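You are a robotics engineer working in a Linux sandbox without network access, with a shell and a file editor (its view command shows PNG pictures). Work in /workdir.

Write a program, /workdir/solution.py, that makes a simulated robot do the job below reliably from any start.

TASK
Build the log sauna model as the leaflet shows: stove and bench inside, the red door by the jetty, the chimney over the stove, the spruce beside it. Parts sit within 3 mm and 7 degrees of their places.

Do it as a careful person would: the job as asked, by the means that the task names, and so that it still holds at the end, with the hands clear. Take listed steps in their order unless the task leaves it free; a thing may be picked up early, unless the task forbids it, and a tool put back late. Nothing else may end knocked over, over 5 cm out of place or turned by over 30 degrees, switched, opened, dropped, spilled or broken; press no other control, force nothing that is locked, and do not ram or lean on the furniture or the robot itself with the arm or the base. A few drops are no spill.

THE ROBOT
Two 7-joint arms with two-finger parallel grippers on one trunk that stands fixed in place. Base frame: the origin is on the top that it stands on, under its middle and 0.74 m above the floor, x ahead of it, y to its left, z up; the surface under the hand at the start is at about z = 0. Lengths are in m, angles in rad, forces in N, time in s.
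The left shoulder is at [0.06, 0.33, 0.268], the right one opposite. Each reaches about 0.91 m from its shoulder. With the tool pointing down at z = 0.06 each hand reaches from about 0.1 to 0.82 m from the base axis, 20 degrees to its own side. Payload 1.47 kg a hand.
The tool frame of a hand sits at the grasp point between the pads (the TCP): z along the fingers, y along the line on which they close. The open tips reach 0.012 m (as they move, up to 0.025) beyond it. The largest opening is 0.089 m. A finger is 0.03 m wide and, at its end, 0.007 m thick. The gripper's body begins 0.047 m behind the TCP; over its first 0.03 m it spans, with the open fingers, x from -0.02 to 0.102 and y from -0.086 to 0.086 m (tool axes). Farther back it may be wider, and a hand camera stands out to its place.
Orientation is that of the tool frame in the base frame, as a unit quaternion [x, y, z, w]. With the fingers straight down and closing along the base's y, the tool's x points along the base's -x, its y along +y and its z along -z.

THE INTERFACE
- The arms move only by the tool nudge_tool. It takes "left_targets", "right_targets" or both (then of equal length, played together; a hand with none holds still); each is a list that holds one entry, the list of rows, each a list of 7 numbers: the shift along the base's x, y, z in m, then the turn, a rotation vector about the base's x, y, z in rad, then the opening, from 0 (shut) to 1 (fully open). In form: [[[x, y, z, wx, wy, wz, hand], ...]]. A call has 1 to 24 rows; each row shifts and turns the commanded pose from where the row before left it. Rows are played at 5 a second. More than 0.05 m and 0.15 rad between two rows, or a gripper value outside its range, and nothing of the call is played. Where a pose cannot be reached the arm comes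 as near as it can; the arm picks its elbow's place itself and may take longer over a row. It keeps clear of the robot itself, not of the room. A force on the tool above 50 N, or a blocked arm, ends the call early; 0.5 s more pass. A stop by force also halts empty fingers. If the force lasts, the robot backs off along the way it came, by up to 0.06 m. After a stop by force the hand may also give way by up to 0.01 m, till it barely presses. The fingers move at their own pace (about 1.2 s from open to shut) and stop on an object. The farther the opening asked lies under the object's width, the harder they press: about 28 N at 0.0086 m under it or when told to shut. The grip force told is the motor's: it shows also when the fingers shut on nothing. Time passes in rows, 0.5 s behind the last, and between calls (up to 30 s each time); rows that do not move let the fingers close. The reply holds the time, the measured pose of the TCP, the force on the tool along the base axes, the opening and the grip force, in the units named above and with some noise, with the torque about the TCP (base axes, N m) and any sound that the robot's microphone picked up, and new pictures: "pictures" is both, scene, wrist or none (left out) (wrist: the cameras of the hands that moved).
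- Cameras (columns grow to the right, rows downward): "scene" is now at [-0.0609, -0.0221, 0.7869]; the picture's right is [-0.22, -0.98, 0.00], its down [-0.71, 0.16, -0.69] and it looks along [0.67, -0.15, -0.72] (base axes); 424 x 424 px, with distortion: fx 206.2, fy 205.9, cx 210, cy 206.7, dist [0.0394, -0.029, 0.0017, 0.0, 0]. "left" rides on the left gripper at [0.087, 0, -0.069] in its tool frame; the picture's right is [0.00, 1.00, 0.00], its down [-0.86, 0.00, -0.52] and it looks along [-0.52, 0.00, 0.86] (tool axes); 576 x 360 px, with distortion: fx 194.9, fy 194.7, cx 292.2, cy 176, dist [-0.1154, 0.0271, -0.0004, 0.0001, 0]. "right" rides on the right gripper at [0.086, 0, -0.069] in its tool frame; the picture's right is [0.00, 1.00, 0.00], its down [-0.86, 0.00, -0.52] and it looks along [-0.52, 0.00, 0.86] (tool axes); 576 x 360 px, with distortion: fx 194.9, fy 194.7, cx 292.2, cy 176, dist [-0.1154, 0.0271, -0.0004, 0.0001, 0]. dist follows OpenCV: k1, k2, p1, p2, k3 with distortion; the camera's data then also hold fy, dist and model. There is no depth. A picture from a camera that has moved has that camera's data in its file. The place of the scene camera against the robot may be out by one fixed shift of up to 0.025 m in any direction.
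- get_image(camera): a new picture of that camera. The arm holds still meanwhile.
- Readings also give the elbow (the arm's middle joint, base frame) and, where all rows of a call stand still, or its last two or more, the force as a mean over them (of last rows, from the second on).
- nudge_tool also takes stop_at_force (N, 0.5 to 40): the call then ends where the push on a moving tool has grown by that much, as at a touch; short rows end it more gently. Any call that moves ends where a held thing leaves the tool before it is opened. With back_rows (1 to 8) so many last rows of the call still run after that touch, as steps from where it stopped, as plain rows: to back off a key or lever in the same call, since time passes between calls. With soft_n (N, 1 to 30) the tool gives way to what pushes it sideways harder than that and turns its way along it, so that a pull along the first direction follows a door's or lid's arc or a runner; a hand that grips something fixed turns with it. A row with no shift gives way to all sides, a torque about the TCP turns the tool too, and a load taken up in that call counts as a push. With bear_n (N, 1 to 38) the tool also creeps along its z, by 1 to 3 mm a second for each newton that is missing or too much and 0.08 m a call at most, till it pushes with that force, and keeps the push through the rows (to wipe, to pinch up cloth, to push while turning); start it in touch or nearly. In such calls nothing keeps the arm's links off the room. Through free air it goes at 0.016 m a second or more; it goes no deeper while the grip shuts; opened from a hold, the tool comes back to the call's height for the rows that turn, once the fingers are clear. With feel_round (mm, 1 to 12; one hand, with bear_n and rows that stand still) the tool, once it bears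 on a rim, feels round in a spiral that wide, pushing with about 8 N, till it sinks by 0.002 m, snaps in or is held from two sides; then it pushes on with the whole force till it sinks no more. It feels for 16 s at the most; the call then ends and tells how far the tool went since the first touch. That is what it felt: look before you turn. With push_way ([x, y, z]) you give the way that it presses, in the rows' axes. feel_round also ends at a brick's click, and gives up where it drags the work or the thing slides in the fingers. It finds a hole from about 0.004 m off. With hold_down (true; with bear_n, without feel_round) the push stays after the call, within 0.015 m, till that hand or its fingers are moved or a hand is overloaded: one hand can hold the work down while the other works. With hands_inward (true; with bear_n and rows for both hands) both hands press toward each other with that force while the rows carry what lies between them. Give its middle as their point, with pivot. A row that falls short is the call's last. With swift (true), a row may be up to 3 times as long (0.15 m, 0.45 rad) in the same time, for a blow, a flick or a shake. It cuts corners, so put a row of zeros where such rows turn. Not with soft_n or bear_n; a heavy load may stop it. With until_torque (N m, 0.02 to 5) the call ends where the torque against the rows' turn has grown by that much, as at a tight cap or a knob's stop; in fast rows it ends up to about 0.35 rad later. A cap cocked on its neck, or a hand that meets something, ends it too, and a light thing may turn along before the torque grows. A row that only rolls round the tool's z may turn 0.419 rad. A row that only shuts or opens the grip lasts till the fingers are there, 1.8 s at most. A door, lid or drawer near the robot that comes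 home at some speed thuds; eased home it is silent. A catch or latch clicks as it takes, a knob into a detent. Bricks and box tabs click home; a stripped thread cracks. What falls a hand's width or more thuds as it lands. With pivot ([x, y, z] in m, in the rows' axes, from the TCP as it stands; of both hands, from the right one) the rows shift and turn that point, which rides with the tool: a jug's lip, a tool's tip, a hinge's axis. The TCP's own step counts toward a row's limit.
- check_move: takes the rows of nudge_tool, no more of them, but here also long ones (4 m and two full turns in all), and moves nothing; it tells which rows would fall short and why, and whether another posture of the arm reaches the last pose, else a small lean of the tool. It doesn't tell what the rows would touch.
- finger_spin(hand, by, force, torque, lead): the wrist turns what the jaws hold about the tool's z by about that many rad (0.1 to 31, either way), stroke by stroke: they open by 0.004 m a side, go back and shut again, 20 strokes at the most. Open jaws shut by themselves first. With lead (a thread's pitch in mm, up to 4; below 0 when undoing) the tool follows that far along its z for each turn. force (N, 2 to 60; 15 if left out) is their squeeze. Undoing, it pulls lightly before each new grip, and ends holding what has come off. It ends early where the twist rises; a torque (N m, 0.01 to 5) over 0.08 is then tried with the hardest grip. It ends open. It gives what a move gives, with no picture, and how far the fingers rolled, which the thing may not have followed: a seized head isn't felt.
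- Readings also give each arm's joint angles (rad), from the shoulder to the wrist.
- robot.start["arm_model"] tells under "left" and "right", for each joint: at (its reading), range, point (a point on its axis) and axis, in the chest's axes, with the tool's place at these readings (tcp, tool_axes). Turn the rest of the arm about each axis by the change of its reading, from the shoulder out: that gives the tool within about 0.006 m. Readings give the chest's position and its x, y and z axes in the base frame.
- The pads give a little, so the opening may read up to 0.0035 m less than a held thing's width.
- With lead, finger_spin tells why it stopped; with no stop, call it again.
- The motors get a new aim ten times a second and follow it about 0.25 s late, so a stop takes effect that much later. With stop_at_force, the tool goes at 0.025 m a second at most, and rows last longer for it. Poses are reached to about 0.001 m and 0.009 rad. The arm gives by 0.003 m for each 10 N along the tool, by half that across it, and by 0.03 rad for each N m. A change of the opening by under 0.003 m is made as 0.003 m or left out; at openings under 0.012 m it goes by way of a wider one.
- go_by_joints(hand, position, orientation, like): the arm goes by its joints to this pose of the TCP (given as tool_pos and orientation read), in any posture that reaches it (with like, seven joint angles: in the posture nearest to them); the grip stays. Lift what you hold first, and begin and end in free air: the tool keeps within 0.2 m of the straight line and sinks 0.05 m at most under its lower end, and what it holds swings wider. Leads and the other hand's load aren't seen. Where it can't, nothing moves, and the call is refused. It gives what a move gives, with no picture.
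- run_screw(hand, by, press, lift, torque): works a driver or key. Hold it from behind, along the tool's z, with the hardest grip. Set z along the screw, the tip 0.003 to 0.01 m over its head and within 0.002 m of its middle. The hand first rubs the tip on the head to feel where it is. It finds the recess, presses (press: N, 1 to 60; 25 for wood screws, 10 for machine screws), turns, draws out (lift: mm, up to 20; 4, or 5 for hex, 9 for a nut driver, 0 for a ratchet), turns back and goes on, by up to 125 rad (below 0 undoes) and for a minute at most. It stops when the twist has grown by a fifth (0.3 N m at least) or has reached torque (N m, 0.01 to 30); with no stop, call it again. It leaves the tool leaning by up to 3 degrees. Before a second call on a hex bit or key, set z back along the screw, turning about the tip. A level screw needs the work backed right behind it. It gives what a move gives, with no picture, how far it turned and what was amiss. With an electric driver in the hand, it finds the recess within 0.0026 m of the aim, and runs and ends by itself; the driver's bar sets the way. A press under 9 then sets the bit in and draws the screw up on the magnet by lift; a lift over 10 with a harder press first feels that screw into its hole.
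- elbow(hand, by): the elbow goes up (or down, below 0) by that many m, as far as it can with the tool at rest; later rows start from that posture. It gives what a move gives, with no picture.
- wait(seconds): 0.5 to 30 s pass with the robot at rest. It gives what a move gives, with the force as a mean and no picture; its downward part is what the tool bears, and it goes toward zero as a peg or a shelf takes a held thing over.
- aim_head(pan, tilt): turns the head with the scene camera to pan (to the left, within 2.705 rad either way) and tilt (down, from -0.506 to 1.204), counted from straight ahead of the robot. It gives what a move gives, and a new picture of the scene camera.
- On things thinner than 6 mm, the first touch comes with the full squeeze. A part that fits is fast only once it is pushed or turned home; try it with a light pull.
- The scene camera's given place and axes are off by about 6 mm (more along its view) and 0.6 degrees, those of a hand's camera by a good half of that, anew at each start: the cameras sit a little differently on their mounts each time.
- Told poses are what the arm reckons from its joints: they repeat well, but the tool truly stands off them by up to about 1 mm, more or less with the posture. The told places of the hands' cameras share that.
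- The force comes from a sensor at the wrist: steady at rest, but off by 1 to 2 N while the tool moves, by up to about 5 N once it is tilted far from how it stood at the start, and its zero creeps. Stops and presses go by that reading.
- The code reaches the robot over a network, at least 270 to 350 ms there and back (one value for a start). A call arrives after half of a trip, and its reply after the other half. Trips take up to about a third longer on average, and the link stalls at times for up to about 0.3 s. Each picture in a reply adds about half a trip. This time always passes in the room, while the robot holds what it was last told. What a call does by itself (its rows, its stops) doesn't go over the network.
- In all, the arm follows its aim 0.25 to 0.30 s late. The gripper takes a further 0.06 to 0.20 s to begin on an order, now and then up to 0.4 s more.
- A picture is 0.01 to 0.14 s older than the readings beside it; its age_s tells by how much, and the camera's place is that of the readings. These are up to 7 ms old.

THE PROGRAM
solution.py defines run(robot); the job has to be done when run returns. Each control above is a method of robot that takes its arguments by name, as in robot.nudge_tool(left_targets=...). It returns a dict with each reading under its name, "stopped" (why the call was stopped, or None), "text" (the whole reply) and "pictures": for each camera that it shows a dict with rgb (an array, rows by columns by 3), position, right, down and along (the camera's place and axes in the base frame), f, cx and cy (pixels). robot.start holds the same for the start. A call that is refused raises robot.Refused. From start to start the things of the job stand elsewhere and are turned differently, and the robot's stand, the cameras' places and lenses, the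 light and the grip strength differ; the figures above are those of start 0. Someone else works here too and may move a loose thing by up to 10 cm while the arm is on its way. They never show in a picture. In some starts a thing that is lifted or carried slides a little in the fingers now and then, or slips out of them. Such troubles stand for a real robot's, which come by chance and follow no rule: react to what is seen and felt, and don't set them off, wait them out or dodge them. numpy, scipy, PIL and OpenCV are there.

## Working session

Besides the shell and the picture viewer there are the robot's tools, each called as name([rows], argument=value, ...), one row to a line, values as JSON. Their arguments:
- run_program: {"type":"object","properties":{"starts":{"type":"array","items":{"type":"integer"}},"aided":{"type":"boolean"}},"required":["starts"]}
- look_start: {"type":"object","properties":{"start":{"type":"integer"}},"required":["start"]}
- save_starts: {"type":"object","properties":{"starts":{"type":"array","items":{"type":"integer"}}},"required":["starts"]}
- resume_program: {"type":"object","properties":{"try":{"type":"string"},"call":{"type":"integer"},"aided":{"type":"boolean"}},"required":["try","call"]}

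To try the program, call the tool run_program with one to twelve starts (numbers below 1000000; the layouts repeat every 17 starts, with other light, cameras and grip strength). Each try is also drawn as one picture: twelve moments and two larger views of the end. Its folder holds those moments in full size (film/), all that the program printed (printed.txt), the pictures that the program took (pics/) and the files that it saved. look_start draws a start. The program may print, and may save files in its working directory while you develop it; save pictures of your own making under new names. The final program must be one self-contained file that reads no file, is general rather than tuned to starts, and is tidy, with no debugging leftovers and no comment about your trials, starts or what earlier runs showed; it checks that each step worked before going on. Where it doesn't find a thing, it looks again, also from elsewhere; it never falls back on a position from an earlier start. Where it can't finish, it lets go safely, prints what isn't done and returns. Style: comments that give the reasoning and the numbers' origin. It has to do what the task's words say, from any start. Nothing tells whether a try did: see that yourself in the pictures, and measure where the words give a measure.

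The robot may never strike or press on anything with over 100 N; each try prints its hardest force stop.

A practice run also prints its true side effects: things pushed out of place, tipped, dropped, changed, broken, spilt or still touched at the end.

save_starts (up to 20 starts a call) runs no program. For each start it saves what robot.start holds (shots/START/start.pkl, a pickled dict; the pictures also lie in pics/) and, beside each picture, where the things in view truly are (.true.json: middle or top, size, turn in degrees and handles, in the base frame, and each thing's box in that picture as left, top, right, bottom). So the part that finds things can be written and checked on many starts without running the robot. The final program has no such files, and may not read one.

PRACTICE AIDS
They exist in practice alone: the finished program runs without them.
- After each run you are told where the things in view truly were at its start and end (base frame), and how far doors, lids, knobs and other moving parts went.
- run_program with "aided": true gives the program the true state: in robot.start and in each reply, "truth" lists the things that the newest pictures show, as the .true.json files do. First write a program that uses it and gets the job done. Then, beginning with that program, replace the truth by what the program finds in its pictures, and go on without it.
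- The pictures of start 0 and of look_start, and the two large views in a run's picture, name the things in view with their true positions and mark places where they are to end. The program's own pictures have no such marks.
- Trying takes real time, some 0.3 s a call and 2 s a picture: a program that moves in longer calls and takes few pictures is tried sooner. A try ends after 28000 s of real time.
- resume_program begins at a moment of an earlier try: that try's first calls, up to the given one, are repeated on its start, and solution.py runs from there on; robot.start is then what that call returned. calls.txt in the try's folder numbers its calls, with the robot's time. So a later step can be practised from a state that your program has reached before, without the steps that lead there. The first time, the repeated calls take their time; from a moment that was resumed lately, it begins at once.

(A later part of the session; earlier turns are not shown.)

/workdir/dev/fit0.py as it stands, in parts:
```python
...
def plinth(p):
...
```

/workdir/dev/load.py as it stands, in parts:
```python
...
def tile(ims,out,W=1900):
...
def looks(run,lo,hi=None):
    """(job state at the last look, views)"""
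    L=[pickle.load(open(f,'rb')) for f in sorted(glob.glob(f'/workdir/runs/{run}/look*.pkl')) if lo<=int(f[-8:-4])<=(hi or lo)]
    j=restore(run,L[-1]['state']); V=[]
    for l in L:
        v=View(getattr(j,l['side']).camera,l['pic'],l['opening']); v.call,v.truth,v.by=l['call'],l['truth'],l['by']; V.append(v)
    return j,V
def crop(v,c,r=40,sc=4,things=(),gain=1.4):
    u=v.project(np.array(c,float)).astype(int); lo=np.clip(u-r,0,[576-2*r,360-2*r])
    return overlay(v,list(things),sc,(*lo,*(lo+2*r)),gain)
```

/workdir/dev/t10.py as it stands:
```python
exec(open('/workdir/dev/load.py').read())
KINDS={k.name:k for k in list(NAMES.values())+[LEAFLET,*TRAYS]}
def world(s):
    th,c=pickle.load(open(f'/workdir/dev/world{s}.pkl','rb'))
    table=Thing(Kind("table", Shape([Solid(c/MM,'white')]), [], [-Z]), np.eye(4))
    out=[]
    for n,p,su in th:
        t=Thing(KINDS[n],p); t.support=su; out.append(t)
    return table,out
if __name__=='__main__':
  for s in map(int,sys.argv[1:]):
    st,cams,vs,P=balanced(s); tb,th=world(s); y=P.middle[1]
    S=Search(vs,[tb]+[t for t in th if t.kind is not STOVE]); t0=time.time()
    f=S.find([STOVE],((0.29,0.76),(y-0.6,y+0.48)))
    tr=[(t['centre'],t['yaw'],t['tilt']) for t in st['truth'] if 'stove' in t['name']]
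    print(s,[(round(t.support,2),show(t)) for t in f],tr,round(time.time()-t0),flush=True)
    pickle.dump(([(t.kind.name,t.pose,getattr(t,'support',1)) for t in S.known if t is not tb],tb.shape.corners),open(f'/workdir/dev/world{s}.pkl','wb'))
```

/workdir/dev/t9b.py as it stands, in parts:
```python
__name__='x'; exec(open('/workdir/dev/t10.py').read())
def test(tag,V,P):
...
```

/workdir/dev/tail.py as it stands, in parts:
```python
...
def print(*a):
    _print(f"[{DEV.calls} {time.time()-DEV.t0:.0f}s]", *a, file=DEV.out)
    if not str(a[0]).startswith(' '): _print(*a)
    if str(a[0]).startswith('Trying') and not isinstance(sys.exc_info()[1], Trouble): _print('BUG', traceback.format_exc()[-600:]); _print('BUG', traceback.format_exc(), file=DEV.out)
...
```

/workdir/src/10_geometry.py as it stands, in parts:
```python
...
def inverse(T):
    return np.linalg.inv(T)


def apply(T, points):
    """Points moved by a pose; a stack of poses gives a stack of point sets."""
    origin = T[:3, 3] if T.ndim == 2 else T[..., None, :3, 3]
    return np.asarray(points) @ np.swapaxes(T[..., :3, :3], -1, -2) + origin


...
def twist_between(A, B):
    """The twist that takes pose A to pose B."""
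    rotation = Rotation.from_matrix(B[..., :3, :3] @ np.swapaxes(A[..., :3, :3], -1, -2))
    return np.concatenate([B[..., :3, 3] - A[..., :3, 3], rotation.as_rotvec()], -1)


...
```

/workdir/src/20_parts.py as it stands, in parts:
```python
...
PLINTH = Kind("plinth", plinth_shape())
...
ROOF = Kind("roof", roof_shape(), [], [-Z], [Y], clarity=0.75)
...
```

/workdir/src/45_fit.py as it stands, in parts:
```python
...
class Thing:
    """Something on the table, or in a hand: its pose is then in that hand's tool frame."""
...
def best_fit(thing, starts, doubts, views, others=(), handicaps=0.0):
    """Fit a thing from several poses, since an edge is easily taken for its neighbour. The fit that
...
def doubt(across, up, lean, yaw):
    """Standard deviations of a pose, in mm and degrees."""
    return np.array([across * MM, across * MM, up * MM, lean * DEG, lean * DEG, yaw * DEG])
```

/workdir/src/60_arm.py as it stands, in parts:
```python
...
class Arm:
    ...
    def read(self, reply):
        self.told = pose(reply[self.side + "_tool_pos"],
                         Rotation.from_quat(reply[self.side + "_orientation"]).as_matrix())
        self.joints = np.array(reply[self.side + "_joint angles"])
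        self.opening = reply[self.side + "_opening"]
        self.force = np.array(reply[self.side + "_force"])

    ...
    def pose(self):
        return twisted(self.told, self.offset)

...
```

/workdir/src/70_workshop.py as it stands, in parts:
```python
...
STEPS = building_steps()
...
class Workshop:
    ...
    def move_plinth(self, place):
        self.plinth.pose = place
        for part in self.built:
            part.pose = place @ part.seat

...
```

```bash
cd /workdir && sed -n 160,250p src/20_parts.py; cat > dev/t9.py <<'E'
__name__='x'; exec(open('/workdir/dev/t10.py').read())
import re
ims=[]
for run in sorted(os.path.basename(d) for d in glob.glob('runs/02[01]_*')):
    L=open(f'runs/{run}/log.txt').read()
    if 'step 15 chimney' not in L: continue
    part=L[L.index('step 15 chimney'):]; part=part[:part.index('step 16')] if 'step 16' in part else part
    rows=re.findall(r'\[(\d+) \d+s\] +plinth.*\n(?:.*\. [rl] .*\n)*.*short (\S+) \[([^\]]*)\]',part)
    for c,short,tw_ in rows:
        j,(v,)=looks(run,int(c)); 
        P=Thing(PLINTH,j.plinth.pose); others=j.fixtures+j.built+[a.load for a in j.arms if a.load]
        best_fit(P,[P.pose],doubt(1.5,0.001,0.01,0.5),[v],others); j.move_plinth(P.pose)
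        roof=[p for p in j.built if p.kind is ROOF][0]; nominal=P.pose@STEPS[14][1]; r0=roof.pose
        g=best_fit(roof,[roof.pose,nominal],doubt(1.5,0.5,0.5,1),[v],others)
        col=STEPS[15][1]; rel=inverse(STEPS[14][1])@col
        print(run,c,'short',short,'aim',np.array(tw_.split(),float)[:2],'roof agreed',round(g,2),'hole vs nominal',(twist_between(nominal@rel,roof.pose@rel)*1000).round(1),'before',(twist_between(nominal@rel,r0@rel)*1000).round(1)[:2])
        if run=='021_start36' and len(ims)<2 or run=='021_start34': ims.append(crop(v,apply(roof.pose@rel,[0,0,0.02]),90,3,[roof]+[a.load for a in j.arms if a.load],2.0))
tile(ims,'v/a.png',1700)
E
OMP_NUM_THREADS=1 python3 dev/t9.py
```

```text
SHORT_LOG = Kind("short log", log_shape(60, SIDE_WALL), HALF_TURNS, [-Z, Y], [Y, Z])
GABLE = Kind("gable", gable_shape(), HALF_TURNS[2:], [-Z, Y, (0.6, 0, 1)], [Y, Z])
ROOF = Kind("roof", roof_shape(), [], [-Z], [Y], clarity=0.75)
STOVE = Kind("stove", stove_shape(), QUARTER_TURNS, [-Z, X, Z], [X, Y, Z], clarity=0.55)
BENCH = Kind("bench", bench_shape(), [], [-Z, -X, X, Y, -Y, (1, 0, 1), Z], [X, Y, Z])
CHIMNEY = Kind("chimney", chimney_shape(), QUARTER_TURNS, [-Z, (1, 0, -0.027), Z], [X, Y, Z], clarity=0.8)
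# A fallen spruce rests on its crown, tip down by 11 degrees, at any roll.
SPRUCE = Kind("spruce", spruce_shape(), QUARTER_TURNS, [-Z] + [a + 0.2 * Z for a in ROUND_ABOUT[:4]], ROUND_ABOUT,
              clarity=0.5)
SPRUCE_FOOT = Kind("foot", Shape(SPRUCE.shape.solids[:1], MM))
SPRUCE_CROWN = Kind("crown", Shape(SPRUCE.shape.solids[1:]))


def building_steps():
    """The leaflet's steps in their order: (kind, its place on the plinth)."""
    def at(x, y, z, yaw=0.0):
        return pose(np.array([x, y, z]) * MM, turn(z=yaw))

    steps = [(STOVE, at(*STOVE_AT, SOCKET_FLOOR)), (BENCH, at(*BENCH_AT, SOCKET_FLOOR))]
    for course in range(3):
        # Side walls start on the lawn, end walls on the sills, half a log higher.
        z = LAWN + 0.3 + (course + 0.5) * COURSE
        steps += [(DOOR_LOG, at(CABIN_X, CABIN_Y - SIDE_WALL, z)), (LONG_LOG, at(CABIN_X, CABIN_Y + SIDE_WALL, z))]
        kind, z = (SHORT_LOG, z + COURSE / 2) if course < 2 else (GABLE, z)
        steps += [(kind, at(CABIN_X + side * END_WALL, CABIN_Y, z, np.pi / 2)) for side in (-1, 1)]
    return steps + [(ROOF, at(CABIN_X, CABIN_Y, z)), (CHIMNEY, at(CABIN_X + COLLAR_X, CABIN_Y, z + 47.7)),
                    (SPRUCE, at(*SPRUCE_AT, SOCKET_FLOOR))]


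# ---------------------------------------------------------------------------
# The hand, in its tool frame
# ---------------------------------------------------------------------------

FULL_OPENING = 0.0887
CAMERA_MOUNT = pose([0.0867, 0, -0.069], turn(-0.4254, -0.4256, 1.5282))    # as the robot tells it


def fingertip(opening):
    """How far the tips reach past the TCP. Each finger swings on 55 mm links, which gives
    the stated 12 mm when open and 25 mm when nearly shut."""
    return np.sqrt(0.055 ** 2 - (opening / 2 - 0.009) ** 2) - 0.030


def hand_pose(position, yaw, pitch=0.0):
    """Fingers down and the camera on the side of yaw; pitch tilts the fingers toward that side."""
    return pose(position, turn(z=yaw) @ turn(y=-np.asarray(pitch)) @ np.diag([1.0, -1, -1]))


@functools.cache
def _hand_shape(opening_mm):
    def link(a, b, radius, half_width):
        return prism(circle(radius, 8, *a) + circle(radius, 8, *b), -half_width, half_width, "finger")

    y, tip = opening_mm / 2, fingertip(opening_mm * MM) / MM
    root, joint = np.array([35, -91]), np.array([y + 26, tip - 61])
    way = (joint - root) / 55
    knuckle = root + 38 * way + 19 * np.array([way[1], -way[0]])
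    solids = []
    for s in (1, -1):
        side = np.array([s, 1])
        inner = (joint + (-15, 15)) * side
        solids += [box(-16, 16, s * y, s * (y + 7), tip - 40, tip, "pad"),
                   box(-8, 8, s * (y + 7), s * (y + 14), tip - 45, tip - 11, "pad"),
                   link(inner, joint * side, 7.5, 8), link(joint * side, knuckle * side, 7.5, 7),
                   link(knuckle * side, root * side, 7.5, 7), link(inner, (20 * s, -76), 6.5, 15)]
    solids += [prism([(-22, -53), (22, -53), (36, -150), (-36, -150)], -48, 48, "body", axis=1),
               box(-54, -25, -18, 18, -122, -78, "body"), cone(42, 42, -200, -150, "body", 8),
               prism([(80, -58), (105, -72), (92, -96), (30, -135), (25, -120), (68, -75)], -16, 16, "camera", axis=1)]
    return Shape(solids)


def hand_shape(opening):
    return _hand_shape(round(opening / MM))


@functools.cache
def _hand_points(opening_mm):
    solids = _hand_shape(opening_mm).solids
    pads = Shape([solid for solid in solids if solid.colour == "pad"]).skin(6 * MM)
    rest = Shape([solid for solid in solids if solid.colour != "pad"]).skin(14 * MM)
    return pads.astype(np.float32), rest.astype(np.float32)


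def hand_points(opening):
    """Points on the fingers' ends, and points on the rest of the hand."""
    return _hand_points(round(opening / MM))


020_start35 588 short 11.4 aim [0.3 0.7] roof agreed 0.86 hole vs nominal [-1.3  0.8  0.1  2.6 -3.  -0.9] before [ 1.3 -0. ]
020_start35 594 short 11.8 aim [0.1 0.1] roof agreed 0.84 hole vs nominal [-1.   0.9  0.5  1.8 -7.5 -0.1] before [ 1.3 -0. ]
020_start35 600 short 0.7 aim [ 0.5 -0.1] roof agreed 0.79 hole vs nominal [-1.   0.6  0.2  1.4 -3.4 -1.7] before [ 1.3 -0. ]
020_start43 515 short 1.7 aim [0.1 0.4] roof agreed 0.82 hole vs nominal [-0.1  0.3 -1.  -2.2  1.7 -6.3] before [0.2 0. ]
020_start46 857 short 0.9 aim [-0.  -0.4] roof agreed 0.86 hole vs nominal [  0.1   1.1   0.3   6.9   2.5 -14.2] before [-0.2  0.9]
021_start34 422 short 0.7 aim [0.2 0.2] roof agreed 0.9 hole vs nominal [ 0.6  0.3  0.3 -0.1 -2.6  0.5] before [0.9 0.3]
021_start36 559 short 10.0 aim [0.6 0.5] roof agreed 0.91 hole vs nominal [ 0.4  0.9 -0.4 -3.4 -0.5  2. ] before [0.3 0.4]
021_start36 565 short 10.1 aim [ 0.  -0.6] roof agreed 0.9 hole vs nominal [ 0.5  0.6 -0.3 -2.8 -0.9 -0.1] before [0.3 0.4]
021_start36 571 short 12.1 aim [-0.2  0.3] roof agreed 0.92 hole vs nominal [ 0.9  0.6 -0.3 -1.8 -0.4  0.1] before [0.3 0.4]
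021_start36 577 short 12.6 aim [-0.5  0. ] roof agreed 0.92 hole vs nominal [ 0.2  0.8 -0.3 -1.6 -0.8  2.1] before [0.3 0.4]
021_start36 583 short 11.9 aim [ 0.  -0.1] roof agreed 0.91 hole vs nominal [ 0.4  0.8 -0.2 -3.7 -0.8  1.3] before [0.3 0.4]
021_start36 591 short 0.7 aim [-0.8 -0.6] roof agreed 0.89 hole vs nominal [ 0.8  0.2 -0.2  5.1 -4.4  6.1] before [0.3 0.4]
021_start37 503 short 1.2 aim [-0.4 -0.1] roof agreed 0.91 hole vs nominal [ 0.7  0.1  0.6  4.2 -1.1  3.9] before [0.7 0.1]
021_start38 693 short 0.8 aim [ 0.5 -0.6] roof agreed 0.98 hole vs nominal [ 0.8  0.   0.4 -0.1 -3.2  1.9] before [ 0.5 -0. ]
021_start40 405 short 0.6 aim [ 0.6 -0.4] roof agreed 0.92 hole vs nominal [ 0.7  0.4 -0.3 -2.2  0.  -8.3] before [0.8 0.6]
021_start41 474 short 0.9 aim [0.5 0.7] roof agreed 0.9 hole vs nominal [ 0.3 -0.   0.2  0.1  4.3 -3.1] before [0.7 0. ]
```

View /workdir/v/a.png

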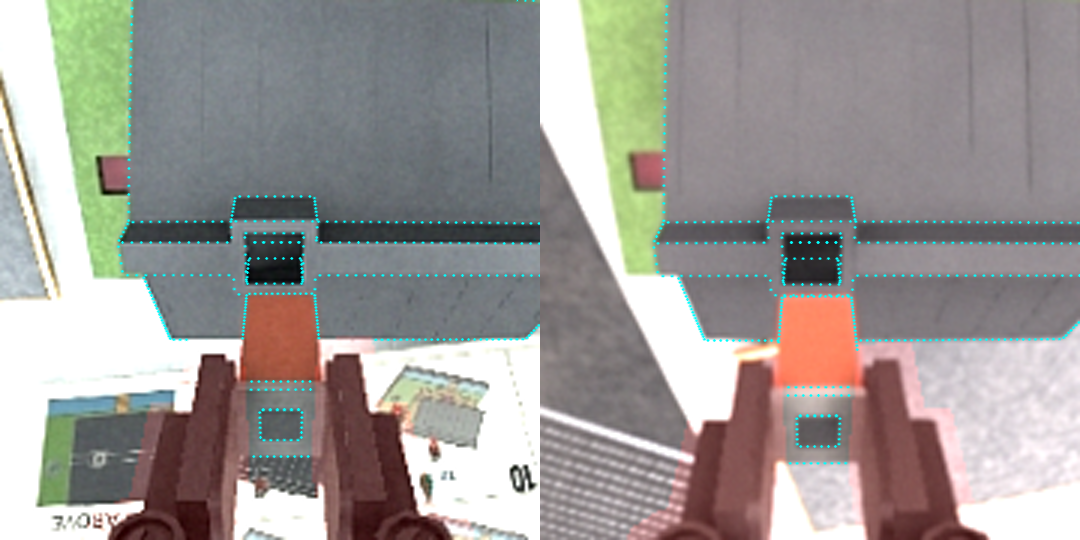

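```bash
cd /workdir && sed -n 1,94p src/20_parts.py
```

```text
# ---------------------------------------------------------------------------
# The kit. Sizes in mm, measured by fitting these solids to close pictures.
# ---------------------------------------------------------------------------

CABIN_X, CABIN_Y = -22, 18      # middle of the cabin on the plinth; the water lies toward -y
END_WALL, SIDE_WALL = 62, 42    # from that middle to the walls, and so to the logs' notches
NOTCH = 7.6                     # half a notch; a log is 14 wide
COURSE = 20                     # from one log of a wall to the next
LAWN, SOCKET_FLOOR = 20, 12     # heights on the plinth
STOVE_AT, BENCH_AT, SPRUCE_AT = (13, 18), (-55, 18), (92, 30)
COLLAR_X = 35                   # from the roof's middle to the chimney's collar
TRAY_HEIGHT = 9 * MM


def runs_between_notches(half_length, notch_at):
    return ((-half_length, -notch_at - NOTCH), (-notch_at + NOTCH, notch_at - NOTCH),
            (notch_at + NOTCH, half_length))


def log_shape(half_length, notch_at, door=False):
    top = 9.8
    section = [(sy * y, sz * z) for sy in (1, -1) for sz in (1, -1) for y, z in ((7, top - 2), (5, top))]
    solids = [prism(section, a, b, "wood") for a, b in runs_between_notches(half_length, notch_at)]
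    solids += [box(x - NOTCH, x + NOTCH, -7, 7, -4.4, 4.4, "wood") for x in (-notch_at, notch_at)]
    if door:
        solids += [box(-15, 15, 5.6 * s, 8 * s, -9.2, 9.2, "red") for s in (1, -1)]
    return Shape(solids)


def gable_shape():
    solids = [prism([(-60, 4.8), (60, 4.8), (60, 7), (0, 43), (-60, 7)], -7, 7, "wood", axis=1)]
    solids += [box(a, b, -7, 7, 0, 4.8, "wood") for a, b in runs_between_notches(60, SIDE_WALL)]
    return Shape(solids + [box(-7, 7, -7.15, 7.15, 14, 28, "glass")])


def roof_shape():
    def on_slope(x0, x1, y0, y1):
        return prism([(y, z) for y in (y0, y1) for z in (47.7 - 0.6 * abs(y), 59.6)], x0, x1, "slate")

    a, b, c, d = COLLAR_X + np.array([-13.4, -9.3, 9.3, 13.4])
    solids = [prism([(0, 43), (72 * s, 0), (74.3 * s, 3.12), (0, 47.7)], -85, 85, "slate") for s in (1, -1)]
    solids += [on_slope(-85, a, -6, 6), on_slope(d, 85, -6, 6), on_slope(a, b, -9.3, 9.3),
               on_slope(c, d, -9.3, 9.3), on_slope(a, d, 9.3, 13.4), on_slope(a, d, -13.4, -9.3)]
    # The beam underneath drops between the gables and so sets the roof's place.
    return Shape(solids + [box(-54.4, 54.4, -4, 4, 29, 41, "wood")], 3 * MM)


def block_with_lead_in(x, y, height, colour):
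    """A block whose foot is chamfered to find its socket."""
    levels = ((1, 0), (0, 1), (0, height))
    return Solid([(sx * (x - c), sy * (y - c), z) for sx in (1, -1) for sy in (1, -1) for c, z in levels], colour)


def stove_shape():
    stones = [cone(3.6, 3.0, 30.7, 35, "stone", 10, 4 * sx, 4 * sy) for sx in (1, -1) for sy in (1, -1)]
    return Shape([block_with_lead_in(11, 11, 30.7, "iron")] + stones, 1.5 * MM)


def bench_shape():
    return Shape([block_with_lead_in(13, 22, 19, "pale"), box(-13, 0.7, -22, 22, 19, 31.7, "pale")], 1.5 * MM)


def chimney_shape():
    return Shape([block_with_lead_in(9, 9, 37.8, "brick"), box(-10, 10, -10, 10, 37.8, 40.4, "stone"),
                  box(-4.5, 4.5, -4.5, 4.5, 40.4, 40.6, "iron")], 1.5 * MM)


def spruce_shape():
    tiers = ((14.7, 13.5, 16, 28.6), (12.5, 10.7, 28.6, 40), (9.7, 7.8, 40, 53), (6.8, 4.5, 53, 66.7))
    return Shape([block_with_lead_in(10, 10, 8, "grass"), cone(4, 4, 8, 16, "bark", 12)]
                 + [cone(*tier, "fir") for tier in tiers], 1.5 * MM)


def plinth_shape():
    def layer(x0, x1, y0, y1, holes, colour):
        solids = []
        for a, b, c, d in holes:
            solids += [box(*xy, SOCKET_FLOOR, LAWN, colour) for xy in ((x0, a, y0, y1), (a, b, y0, c), (a, b, d, y1))]
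            x0 = b
        return solids + [box(x0, x1, y0, y1, SOCKET_FLOOR, LAWN, colour)]

    def socket(at, x, y):
        return at[0] - x, at[0] + x, at[1] - y, at[1] + y

    floor = (CABIN_X - END_WALL, CABIN_X + END_WALL, CABIN_Y - 49, CABIN_Y + 49)
    solids = [box(-115, 115, -90, 90, 2, SOCKET_FLOOR, "red"), box(-115, 115, -90, -62, SOCKET_FLOOR, 20.2, "water"),
              box(-56, 12, -51.5, -34, LAWN, 22.7, "wood"), box(-33, -11, -88.3, -51.5, LAWN, 22.4, "wood"),
              box(-50, 50, -50, 50, -0.6, 2, "red")]
    solids += layer(-115, 115, -62, 90, [floor, socket(SPRUCE_AT, 10.4, 10.4)], "grass")
    solids += layer(*floor, [socket(BENCH_AT, 13.4, 22.4), socket(STOVE_AT, 11.4, 11.4)], "pale")
    for x in floor[:2]:
        section = [(x + s * w, z) for s in (1, -1) for w, z in ((7, LAWN), (7, 27.8), (5, 29.9))]
        solids += [prism(section, CABIN_Y + a, CABIN_Y + b, "wood", axis=1)
                   for a, b in runs_between_notches(60, SIDE_WALL)]
```

```bash
cd /workdir && wc -l src/*.py
```

```text
   208 src/10_geometry.py
   247 src/20_parts.py
   160 src/30_reach.py
   121 src/40_camera.py
   154 src/45_fit.py
   293 src/50_search.py
   331 src/55_plan.py
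   168 src/60_arm.py
   274 src/70_workshop.py
   400 src/80_job.py
  2356 total
04:00 done: legs travel, room_to_robot, distrust, leaflet grip (camera down, flipped wrist), see_load/see_foot/see_plinth via best_fit, seats_near, text order, exception guard (dev prints BUG), MOST_SEARCHES
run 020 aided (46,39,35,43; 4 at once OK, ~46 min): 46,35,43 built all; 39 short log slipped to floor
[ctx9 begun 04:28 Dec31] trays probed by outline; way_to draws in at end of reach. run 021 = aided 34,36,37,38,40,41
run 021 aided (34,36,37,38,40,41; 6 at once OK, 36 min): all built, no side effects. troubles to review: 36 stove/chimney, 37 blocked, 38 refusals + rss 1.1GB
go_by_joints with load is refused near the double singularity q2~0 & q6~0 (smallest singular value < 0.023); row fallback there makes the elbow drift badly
```

```bash
cd /workdir && cat src/30_reach.py src/60_arm.py
```

```text
# ---------------------------------------------------------------------------
# Reach and room
# ---------------------------------------------------------------------------

def link_points(spacing, rollers, collar, top=1.0):
    """Points on the hull of rollers (x, z, from y, to y, radius) and a collar (x, z, radius), up to a height."""
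    corners = [(u, y, w) for x, z, y0, y1, radius in rollers for u, w in circle(radius, 12, x, z) for y in (y0, y1)]
    corners += [(collar[0], *p) for p in circle(collar[2], 12, 0, collar[1])]
    points = Shape([Solid(corners, "white")]).skin(spacing * MM)
    return points[points[:, 2] < top].astype(np.float32)


# The links' hulls (mm, from pictures; x along the link, y along its hinge), each after the numbers of the
# joints that give its origin, its x and its y. The upper arm bulges to the left and the forearm to the right.
LINKS = ((0, 2, 1, link_points(13, [(0, 0, 40, 100, 50), (105, 0, -45, 100, 50)], (195, 0, 48), top=0.01)),
         (0, 2, 3, link_points(16, [(293, -52, 0, 70, 46)], (195, 0, 48), top=-0.01)),
         (3, 4, 3, link_points(16, [(0, 0, -90, 0, 45), (110, 77, -90, 30, 42)], (200, 77, 42), top=0.03)),
         (4, 4, 5, link_points(28, [(0, 0, -90, 70, 44)], (-142, 0, 42))),
         (5, 6, 5, link_points(28, [(0, 0, -45, 70, 44), (0, 76, -42, 42, 44)], (97, 76, 44))))


class Chain:
    """One arm's kinematics, from the model that the robot gives of itself."""

    def __init__(self, start, side):
        model = start["arm_model"][side]
        chest = pose(start["chest position"], np.transpose(start["chest axes"]))
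        self.at = np.array(model["at"])
        self.points = apply(chest, model["point"])
        self.axes = unit(np.array(model["axis"]) @ chest[:3, :3].T)
        self.tool = chest @ pose(model["tcp"], Rotation.from_matrix(np.transpose(model["tool_axes"])).as_matrix())
        self.shoulder = self.points[0]
        self.sense = np.sign(self.axes[0, 2])       # the left arm counts its odd joints the other way
        # Plans stay off the joints' ends, where the arm swings its elbow down to go on,
        # and off the straight elbow (0.4 rad), where it cannot follow a row.
        self.low, self.high = np.array(model["range"]).T + [[0.3], [-0.3]]
        self.low[3] = 0.6
        self.margin = 8 * MM        # the links touch things 4 mm before their hulls here do
        self.refused = np.zeros((0, 7))     # postures that the robot would not take

    def forward(self, joints):
        """Tool poses, and each joint's point and axis, for a stack of postures."""
        rotation, shift, points, axes = np.eye(3)[None], np.zeros((len(joints), 3)), [], []
        for point, axis, angle in zip(self.points, self.axes, (joints - self.at).T[..., None, None]):
            points.append(rotation @ point + shift)
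            axes.append(np.broadcast_to(rotation @ axis, shift.shape))
            cross = np.cross(np.eye(3), axis)
            rotation = rotation @ (np.eye(3) + np.sin(angle) * cross + (1 - np.cos(angle)) * (cross @ cross))
            shift = points[-1] - rotation @ point
        return pose(shift, rotation) @ self.tool, np.stack(points, 1), np.stack(axes, 1)

    def solve(self, tools, seed=None):
        """Postures with the elbow up (the third joint stays as in the seed) and whether they reach the poses."""
        joints = self.rough_postures(tools) if seed is None else np.array(seed, float)
        busy = np.arange(len(tools))
        for _ in range(25):
            reached, points, axes = self.forward(joints[busy])
            error = twist_between(reached, tools[busy]) * [1, 1, 1, 0.3, 0.3, 0.3]
            jacobian = np.concatenate([np.cross(axes, reached[:, None, :3, 3] - points), 0.3 * axes], 2)
            jacobian[:, 2] = 0
            damped = jacobian.transpose(0, 2, 1) @ jacobian + 1e-4 * np.eye(6)
            step = (jacobian @ np.linalg.solve(damped, error[..., None]))[..., 0]
            joints[busy] += step / np.maximum(1, np.abs(step).max(1, keepdims=True) / 0.5)
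            joints[:, 3] = np.maximum(joints[:, 3], 0.5)
            busy = busy[length(error) > 0.5 * MM]
            if not len(busy):
                break
        joints[:, 6] = (joints[:, 6] + np.pi) % (2 * np.pi) - np.pi
        reaches = ((joints > self.low) & (joints < self.high)).all(1)
        reaches[busy] = False
        return joints, reaches

    def rough_postures(self, tools):
        """A half-bent arm that faces each pose's wrist, with the hand rolled to suit."""
        way = apply(tools, [[0, 0, -0.25]])[:, 0] - self.shoulder
        joints = np.tile([0, 0.3, 0, 1.6, 0, 1.2, 0], (len(tools), 1))
        heading = np.arctan2(way[:, 1], way[:, 0])
        # Turned to the right, the shoulder's bulge would face the leaflet: there the third joint takes a share.
        share = 0.7 * np.clip(heading + 0.15, -1, 0)
        joints[:, 0], joints[:, 2] = self.sense * (heading - share), self.sense * share
        roll = Rotation.from_matrix((inverse(self.forward(joints)[0]) @ tools)[:, :3, :3]).as_quat()
        joints[:, 6] = self.sense * 2 * np.arctan(roll[:, 2] / (roll[:, 3] + 1e-12))
        return joints

    def skin(self, joints):
        """Points on the arm's links, for a stack of postures."""
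        _, points, axes = self.forward(joints)
        frames = ((points[:, origin], self.sense * axes[:, along], axes[:, hinge], link) for origin, along, hinge, link in LINKS)
        return np.concatenate([apply(pose(origin, np.stack([x, y, np.cross(x, y)], -1)).astype(np.float32), link)
                               for origin, x, y, link in frames], 1)

    def room_to_robot(self, skin):
        """How far these points stay from the other arm, parked upright over its shoulder, and from the head's mast."""
        columns = ((self.shoulder[0], -self.shoulder[1], 0.095), (-0.06, 0, 0.075))
        return np.min([np.hypot(skin[..., 0] - x, skin[..., 1] - y).min(-1) - radius for x, y, radius in columns], 0)

    def distrust(self, joints):
        """A cost for postures like those that the robot has refused."""
        return 10 * np.exp(-(length(joints[:, None, :6] - self.refused[:, :6]) / 0.3) ** 2).sum(1)


class Relief:
    """A height map of the table and what stands on it, with cells of 1 mm. A pose that is free
    in such a map can also be reached from straight above, which is how the hands come and go."""

    def __init__(self, things, area=((0.1, 0.85), (-1.2, 1.0)), floor=0.0):
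        self.corner, self.floor = np.array(area)[:, 0], floor
        self.height = np.full(np.rint(np.ptp(area, axis=1) / MM).astype(int), floor, np.float32)
        self.widened = {0: self.height}
        for thing in things:
            self.add(thing)

    def add(self, thing):
        self.widened = {0: self.height}
        for solid in thing.shape.solids:
            self.add_solid(solid, thing.pose)

    def add_solid(self, solid, place):
        (i0, i1), (j0, j1) = ((cells.min(), cells.max() + 1) for cells in self.cells(apply(place, solid.corners)))
        x, y = np.ogrid[i0:i1, j0:j1]
        x, y = x * MM + self.corner[0], y * MM + self.corner[1]
        top, bottom = np.inf, -np.inf
        for a, b, c, d in solid.planes @ inverse(place):
            z = -(a * x + b * y + d) / (c + 1e-12)
            top, bottom = (np.minimum(top, z), bottom) if c + 1e-12 > 0 else (top, np.maximum(bottom, z))
        window = self.height[i0:i1, j0:j1]
        np.maximum(window, np.where(top >= bottom, top, self.floor), out=window, casting="unsafe")

    def cells(self, points):
        return [((points[..., k] - corner) / MM + 0.5).clip(0, size - 1).astype(int)
                for k, (corner, size) in enumerate(zip(self.corner.tolist(), self.height.shape))]

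    def under(self, points, margin=0):
        """The greatest height within so many mm of each point."""
        if margin not in self.widened:
            disc = cv2.getStructuringElement(cv2.MORPH_ELLIPSE if margin < 8 else cv2.MORPH_RECT, (2 * margin + 1,) * 2)
            self.widened[margin] = cv2.dilate(self.height, disc)
        i, j = self.cells(points)
        return self.widened[margin].ravel()[i * self.height.shape[1] + j]

    def headroom(self, points, margin):
        """For each set of points, how far it could sink with that margin to the sides."""
        return (points[..., 2] - self.under(points, margin)).min(-1)

    def let_down(self, shape, place, pivot):
        """The pose in which a thing comes to rest if its weight acts at the pivot: it may lean on a tray's edge."""
        for _ in range(3):
            points = apply(place, shape.skin(4 * MM))
            centre = apply(place, shape.middle) + pivot
            lifts = np.c_[np.ones(len(points)), (points - centre)[:, :2]]
            lift, slope_x, slope_y = linprog([1, 0, 0], -lifts, points[:, 2] - self.under(points),
                                             bounds=[(None, None), (-0.15, 0.15), (-0.15, 0.15)]).x
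            place = twisted(pose(centre), [0, 0, lift, slope_y, -slope_x, 0]) @ pose(-centre) @ place
        return place

    def arm_headroom(self, chain, joints):
        skin = chain.skin(joints)
        return np.minimum(self.headroom(skin, 7) - chain.margin, chain.room_to_robot(skin))


# ---------------------------------------------------------------------------
# Moving an arm
# ---------------------------------------------------------------------------

TRAVEL_HEIGHT = 0.085   # above the tallest loose part, wherever someone may have put it

# For either arm: the hand high up and far out to its own side, and the shoulder's bulge away from the leaflet.
PARKED = np.array([[0.0, -0.05, -1.0, 1.77, 0.0, 1.44, 0.0]])


class Arm:
    def __init__(self, robot, side):
        self.robot, self.side = robot, side
        self.chain = Chain(robot.start, side)
        self.camera = Camera(robot.start["pictures"][side])
        self.offset = np.zeros(6)       # from the told tool pose to the one that the last picture implies
        self.asked_opening = FULL_OPENING
        self.load = None                # the Thing in the fingers; its pose is then in the tool's frame
        self.parked = self.calibrated = False
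        self.read(robot.start)

    def read(self, reply):
        self.told = pose(reply[self.side + "_tool_pos"],
                         Rotation.from_quat(reply[self.side + "_orientation"]).as_matrix())
        self.joints = np.array(reply[self.side + "_joint angles"])
        self.opening = reply[self.side + "_opening"]
        self.force = np.array(reply[self.side + "_force"])

    @property
    def pose(self):
        return twisted(self.told, self.offset)

    @property
    def reluctance(self):
        """The cost of waking this arm: the other one has to be parked for it."""
        return 1.5 * self.parked + 1.5 * (not self.calibrated)

    @property
    def empty(self):
        """Whether fingers that are told to shut have met each other. No part is thinner than 8 mm."""
        return self.opening < 3 * MM

    def call(self, control, **arguments):
        try:
            reply = getattr(self.robot, control)(**arguments)
        except self.robot.Refused as refusal:
            raise Refusal(f"the robot refused a move: {refusal}") from refusal
        self.read(reply)
        if "blocked" in (reply["stopped"] or ""):
            self.chain.refused = np.vstack([self.chain.refused, self.joints])
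            self.chain.margin += 5 * MM * ("near the" not in reply["stopped"])
            raise Trouble(reply["stopped"])
        if self.load and self.empty:
            raise Trouble(f"the {self.load.kind.name} has slipped out of the fingers")
        return reply

    def play(self, twists, **options):
        rows = [[*map(float, twist), min(1.0, self.asked_opening / FULL_OPENING)] for twist in twists]
        return self.call("nudge_tool", **{self.side + "_targets": [rows]}, **options)

    def slide(self, *goals, step=0.025, touch=None):
        """Go in straight lines. With touch (N) stop where the tool meets something, and tell if it did."""
        rows = []
        for twist in twist_between(np.array([self.pose, *goals[:-1]]), np.array(goals)):
            count = int(max(length(twist[:3]) / step, length(twist[3:]) / 0.1)) + 1
            rows += [twist / count] * count
        # A last row at rest lets the arm catch up with its aim before it is read.
        rows.append(np.zeros(6))
        for first in range(0, len(rows), 24):
            stopped = self.play(rows[first:first + 24], **({"stop_at_force": touch} if touch else {}))["stopped"]
            if stopped and not touch:
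                raise Trouble(stopped)
            if stopped:
                return True
        return False

    def rise(self, height):
        self.slide(shifted(self.pose, height * UP), step=0.01 if height < 0.06 else 0.025)

    def approach(self, goal, stops, way=UP, beyond=0.0):
        """Come to the goal (or so far beyond it) from that way, till a light touch. The course is set right at each
        of the stops, since the arm misses by up to a millimetre. Tell how far short of the goal the tool ends."""
        for distance in (*stops, -beyond):
            # A stop takes effect 0.25 s late, and each mm more presses with 2 N: so the last stretch goes slowly.
            if self.slide(shifted(goal, distance * way), step=(5 if distance > 0 else 2.5) * MM, touch=4):
                break
        return (self.pose - goal)[:3, 3] @ way

    def open_to(self, opening):
        opening = float(np.clip(opening, 0, FULL_OPENING))
        if opening != self.asked_opening:
            self.asked_opening = opening
            self.play([np.zeros(6)])

    def open_for_looking(self):
        if not self.load:
            self.open_to(FULL_OPENING)

    def look(self):
        picture = self.play([np.zeros(6)], pictures="wrist")["pictures"][self.side]
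        view = View(self.camera, picture, self.opening)
        self.offset = twist_between(self.told, view.tool)
        return view

    def outline(self):
        """Points on the hand and on what it holds, in the tool's frame."""
        points = np.vstack(hand_points(self.opening))
        return np.vstack([points, apply(self.load.pose, self.load.shape.skin(8 * MM))]) if self.load else points

    def way_to(self, goal, relief, like=None):
        """The lowest clear way by the joints, as its two ends and its postures. The ends may lie above
        the tool and the goal. All round 20 mm are kept, since the robot's own path differs a little."""
        (planned,), (reached,) = self.chain.solve(goal[None], like)
        start_room, goal_room = relief.arm_headroom(self.chain, np.array([self.joints, planned]))
        levels = np.arange(TRAVEL_HEIGHT + 0.025, 0.45, 0.025) if reached and goal_room > -5 * MM else ()
        # Near the end of its reach the arm gets higher only by drawing in.
        for drawn_in, level in itertools.product((0, 0.015, 0.03), levels):
            ends = np.array([self.pose, shifted(goal, drawn_in * unit((self.chain.shoulder - goal[:3, 3]) * [1, 1, 0]))])
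            ends[:, 2, 3] = np.maximum(ends[:, 2, 3], level)
            joints, reaches = self.chain.solve(ends, [self.joints, planned])
            way = np.linspace(*joints, 40)
            hand = apply(self.chain.forward(way)[0], self.outline())
            if (reaches[1] and relief.arm_headroom(self.chain, way).min() > min(start_room, 0) - 5 * MM
                    and relief.headroom(hand, 20).min() > 20 * MM and hand[..., 2].min() > TRAVEL_HEIGHT):
                return ends, way
        raise Trouble("there is no clear way for the arm")

    def legs(self, way):
        """Postures that cut a way into legs on which the tool goes and turns nearly evenly. Where the direct
        way swings wide or tilts a load to and fro, go_by_joints would pick a way of its own."""
        tools, first = self.chain.forward(way)[0], 0
        while first < len(way) - 1:
            for last in range(len(way) - 1, first, -1):
                even = twisted(tools[first], np.linspace(0, twist_between(tools[first], tools[last]), last - first + 1))
                distances, angles = gap(even, tools[first:last + 1])
                if distances.max() < 0.09 and (angles.max() < 0.08 or not self.load):
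                    break
            yield way[last], tools[last]
            first = last

    def travel(self, goal, relief, like=None):
        """Rise, go by the joints and come down."""
        (above_start, above_goal), way = self.way_to(goal, relief, like)
        self.parked = False
        if above_start[2, 3] > self.pose[2, 3]:
            self.rise(above_start[2, 3] - self.pose[2, 3])
        for joints, tool in self.legs(way):
            try:
                stopped = self.call("go_by_joints", hand=self.side, position=tool[:3, 3].tolist(), like=joints.tolist(),
                                    orientation=Rotation.from_matrix(tool[:3, :3]).as_quat().tolist())["stopped"]
            except Refusal:
                print("   refused leg", self.joints.round(2), joints.round(2))  # DEBUG
                # Rows do as well for one short leg, but over long ways they let the elbow drift.
                stopped = self.slide(tool, step=0.04)
                if np.abs(self.joints - joints).max() > 0.6:
                    self.chain.refused = np.vstack([self.chain.refused, way[-1]])
                    raise
            if stopped:
                raise Trouble(stopped)
        if (above_goal != goal).any() and self.slide(goal, step=0.01, touch=8):
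            raise Trouble("the hand met something on its way down")

    def park(self, relief):
        if not self.parked:
            self.travel(self.chain.forward(PARKED)[0][0], relief, PARKED)
            self.parked = True
```

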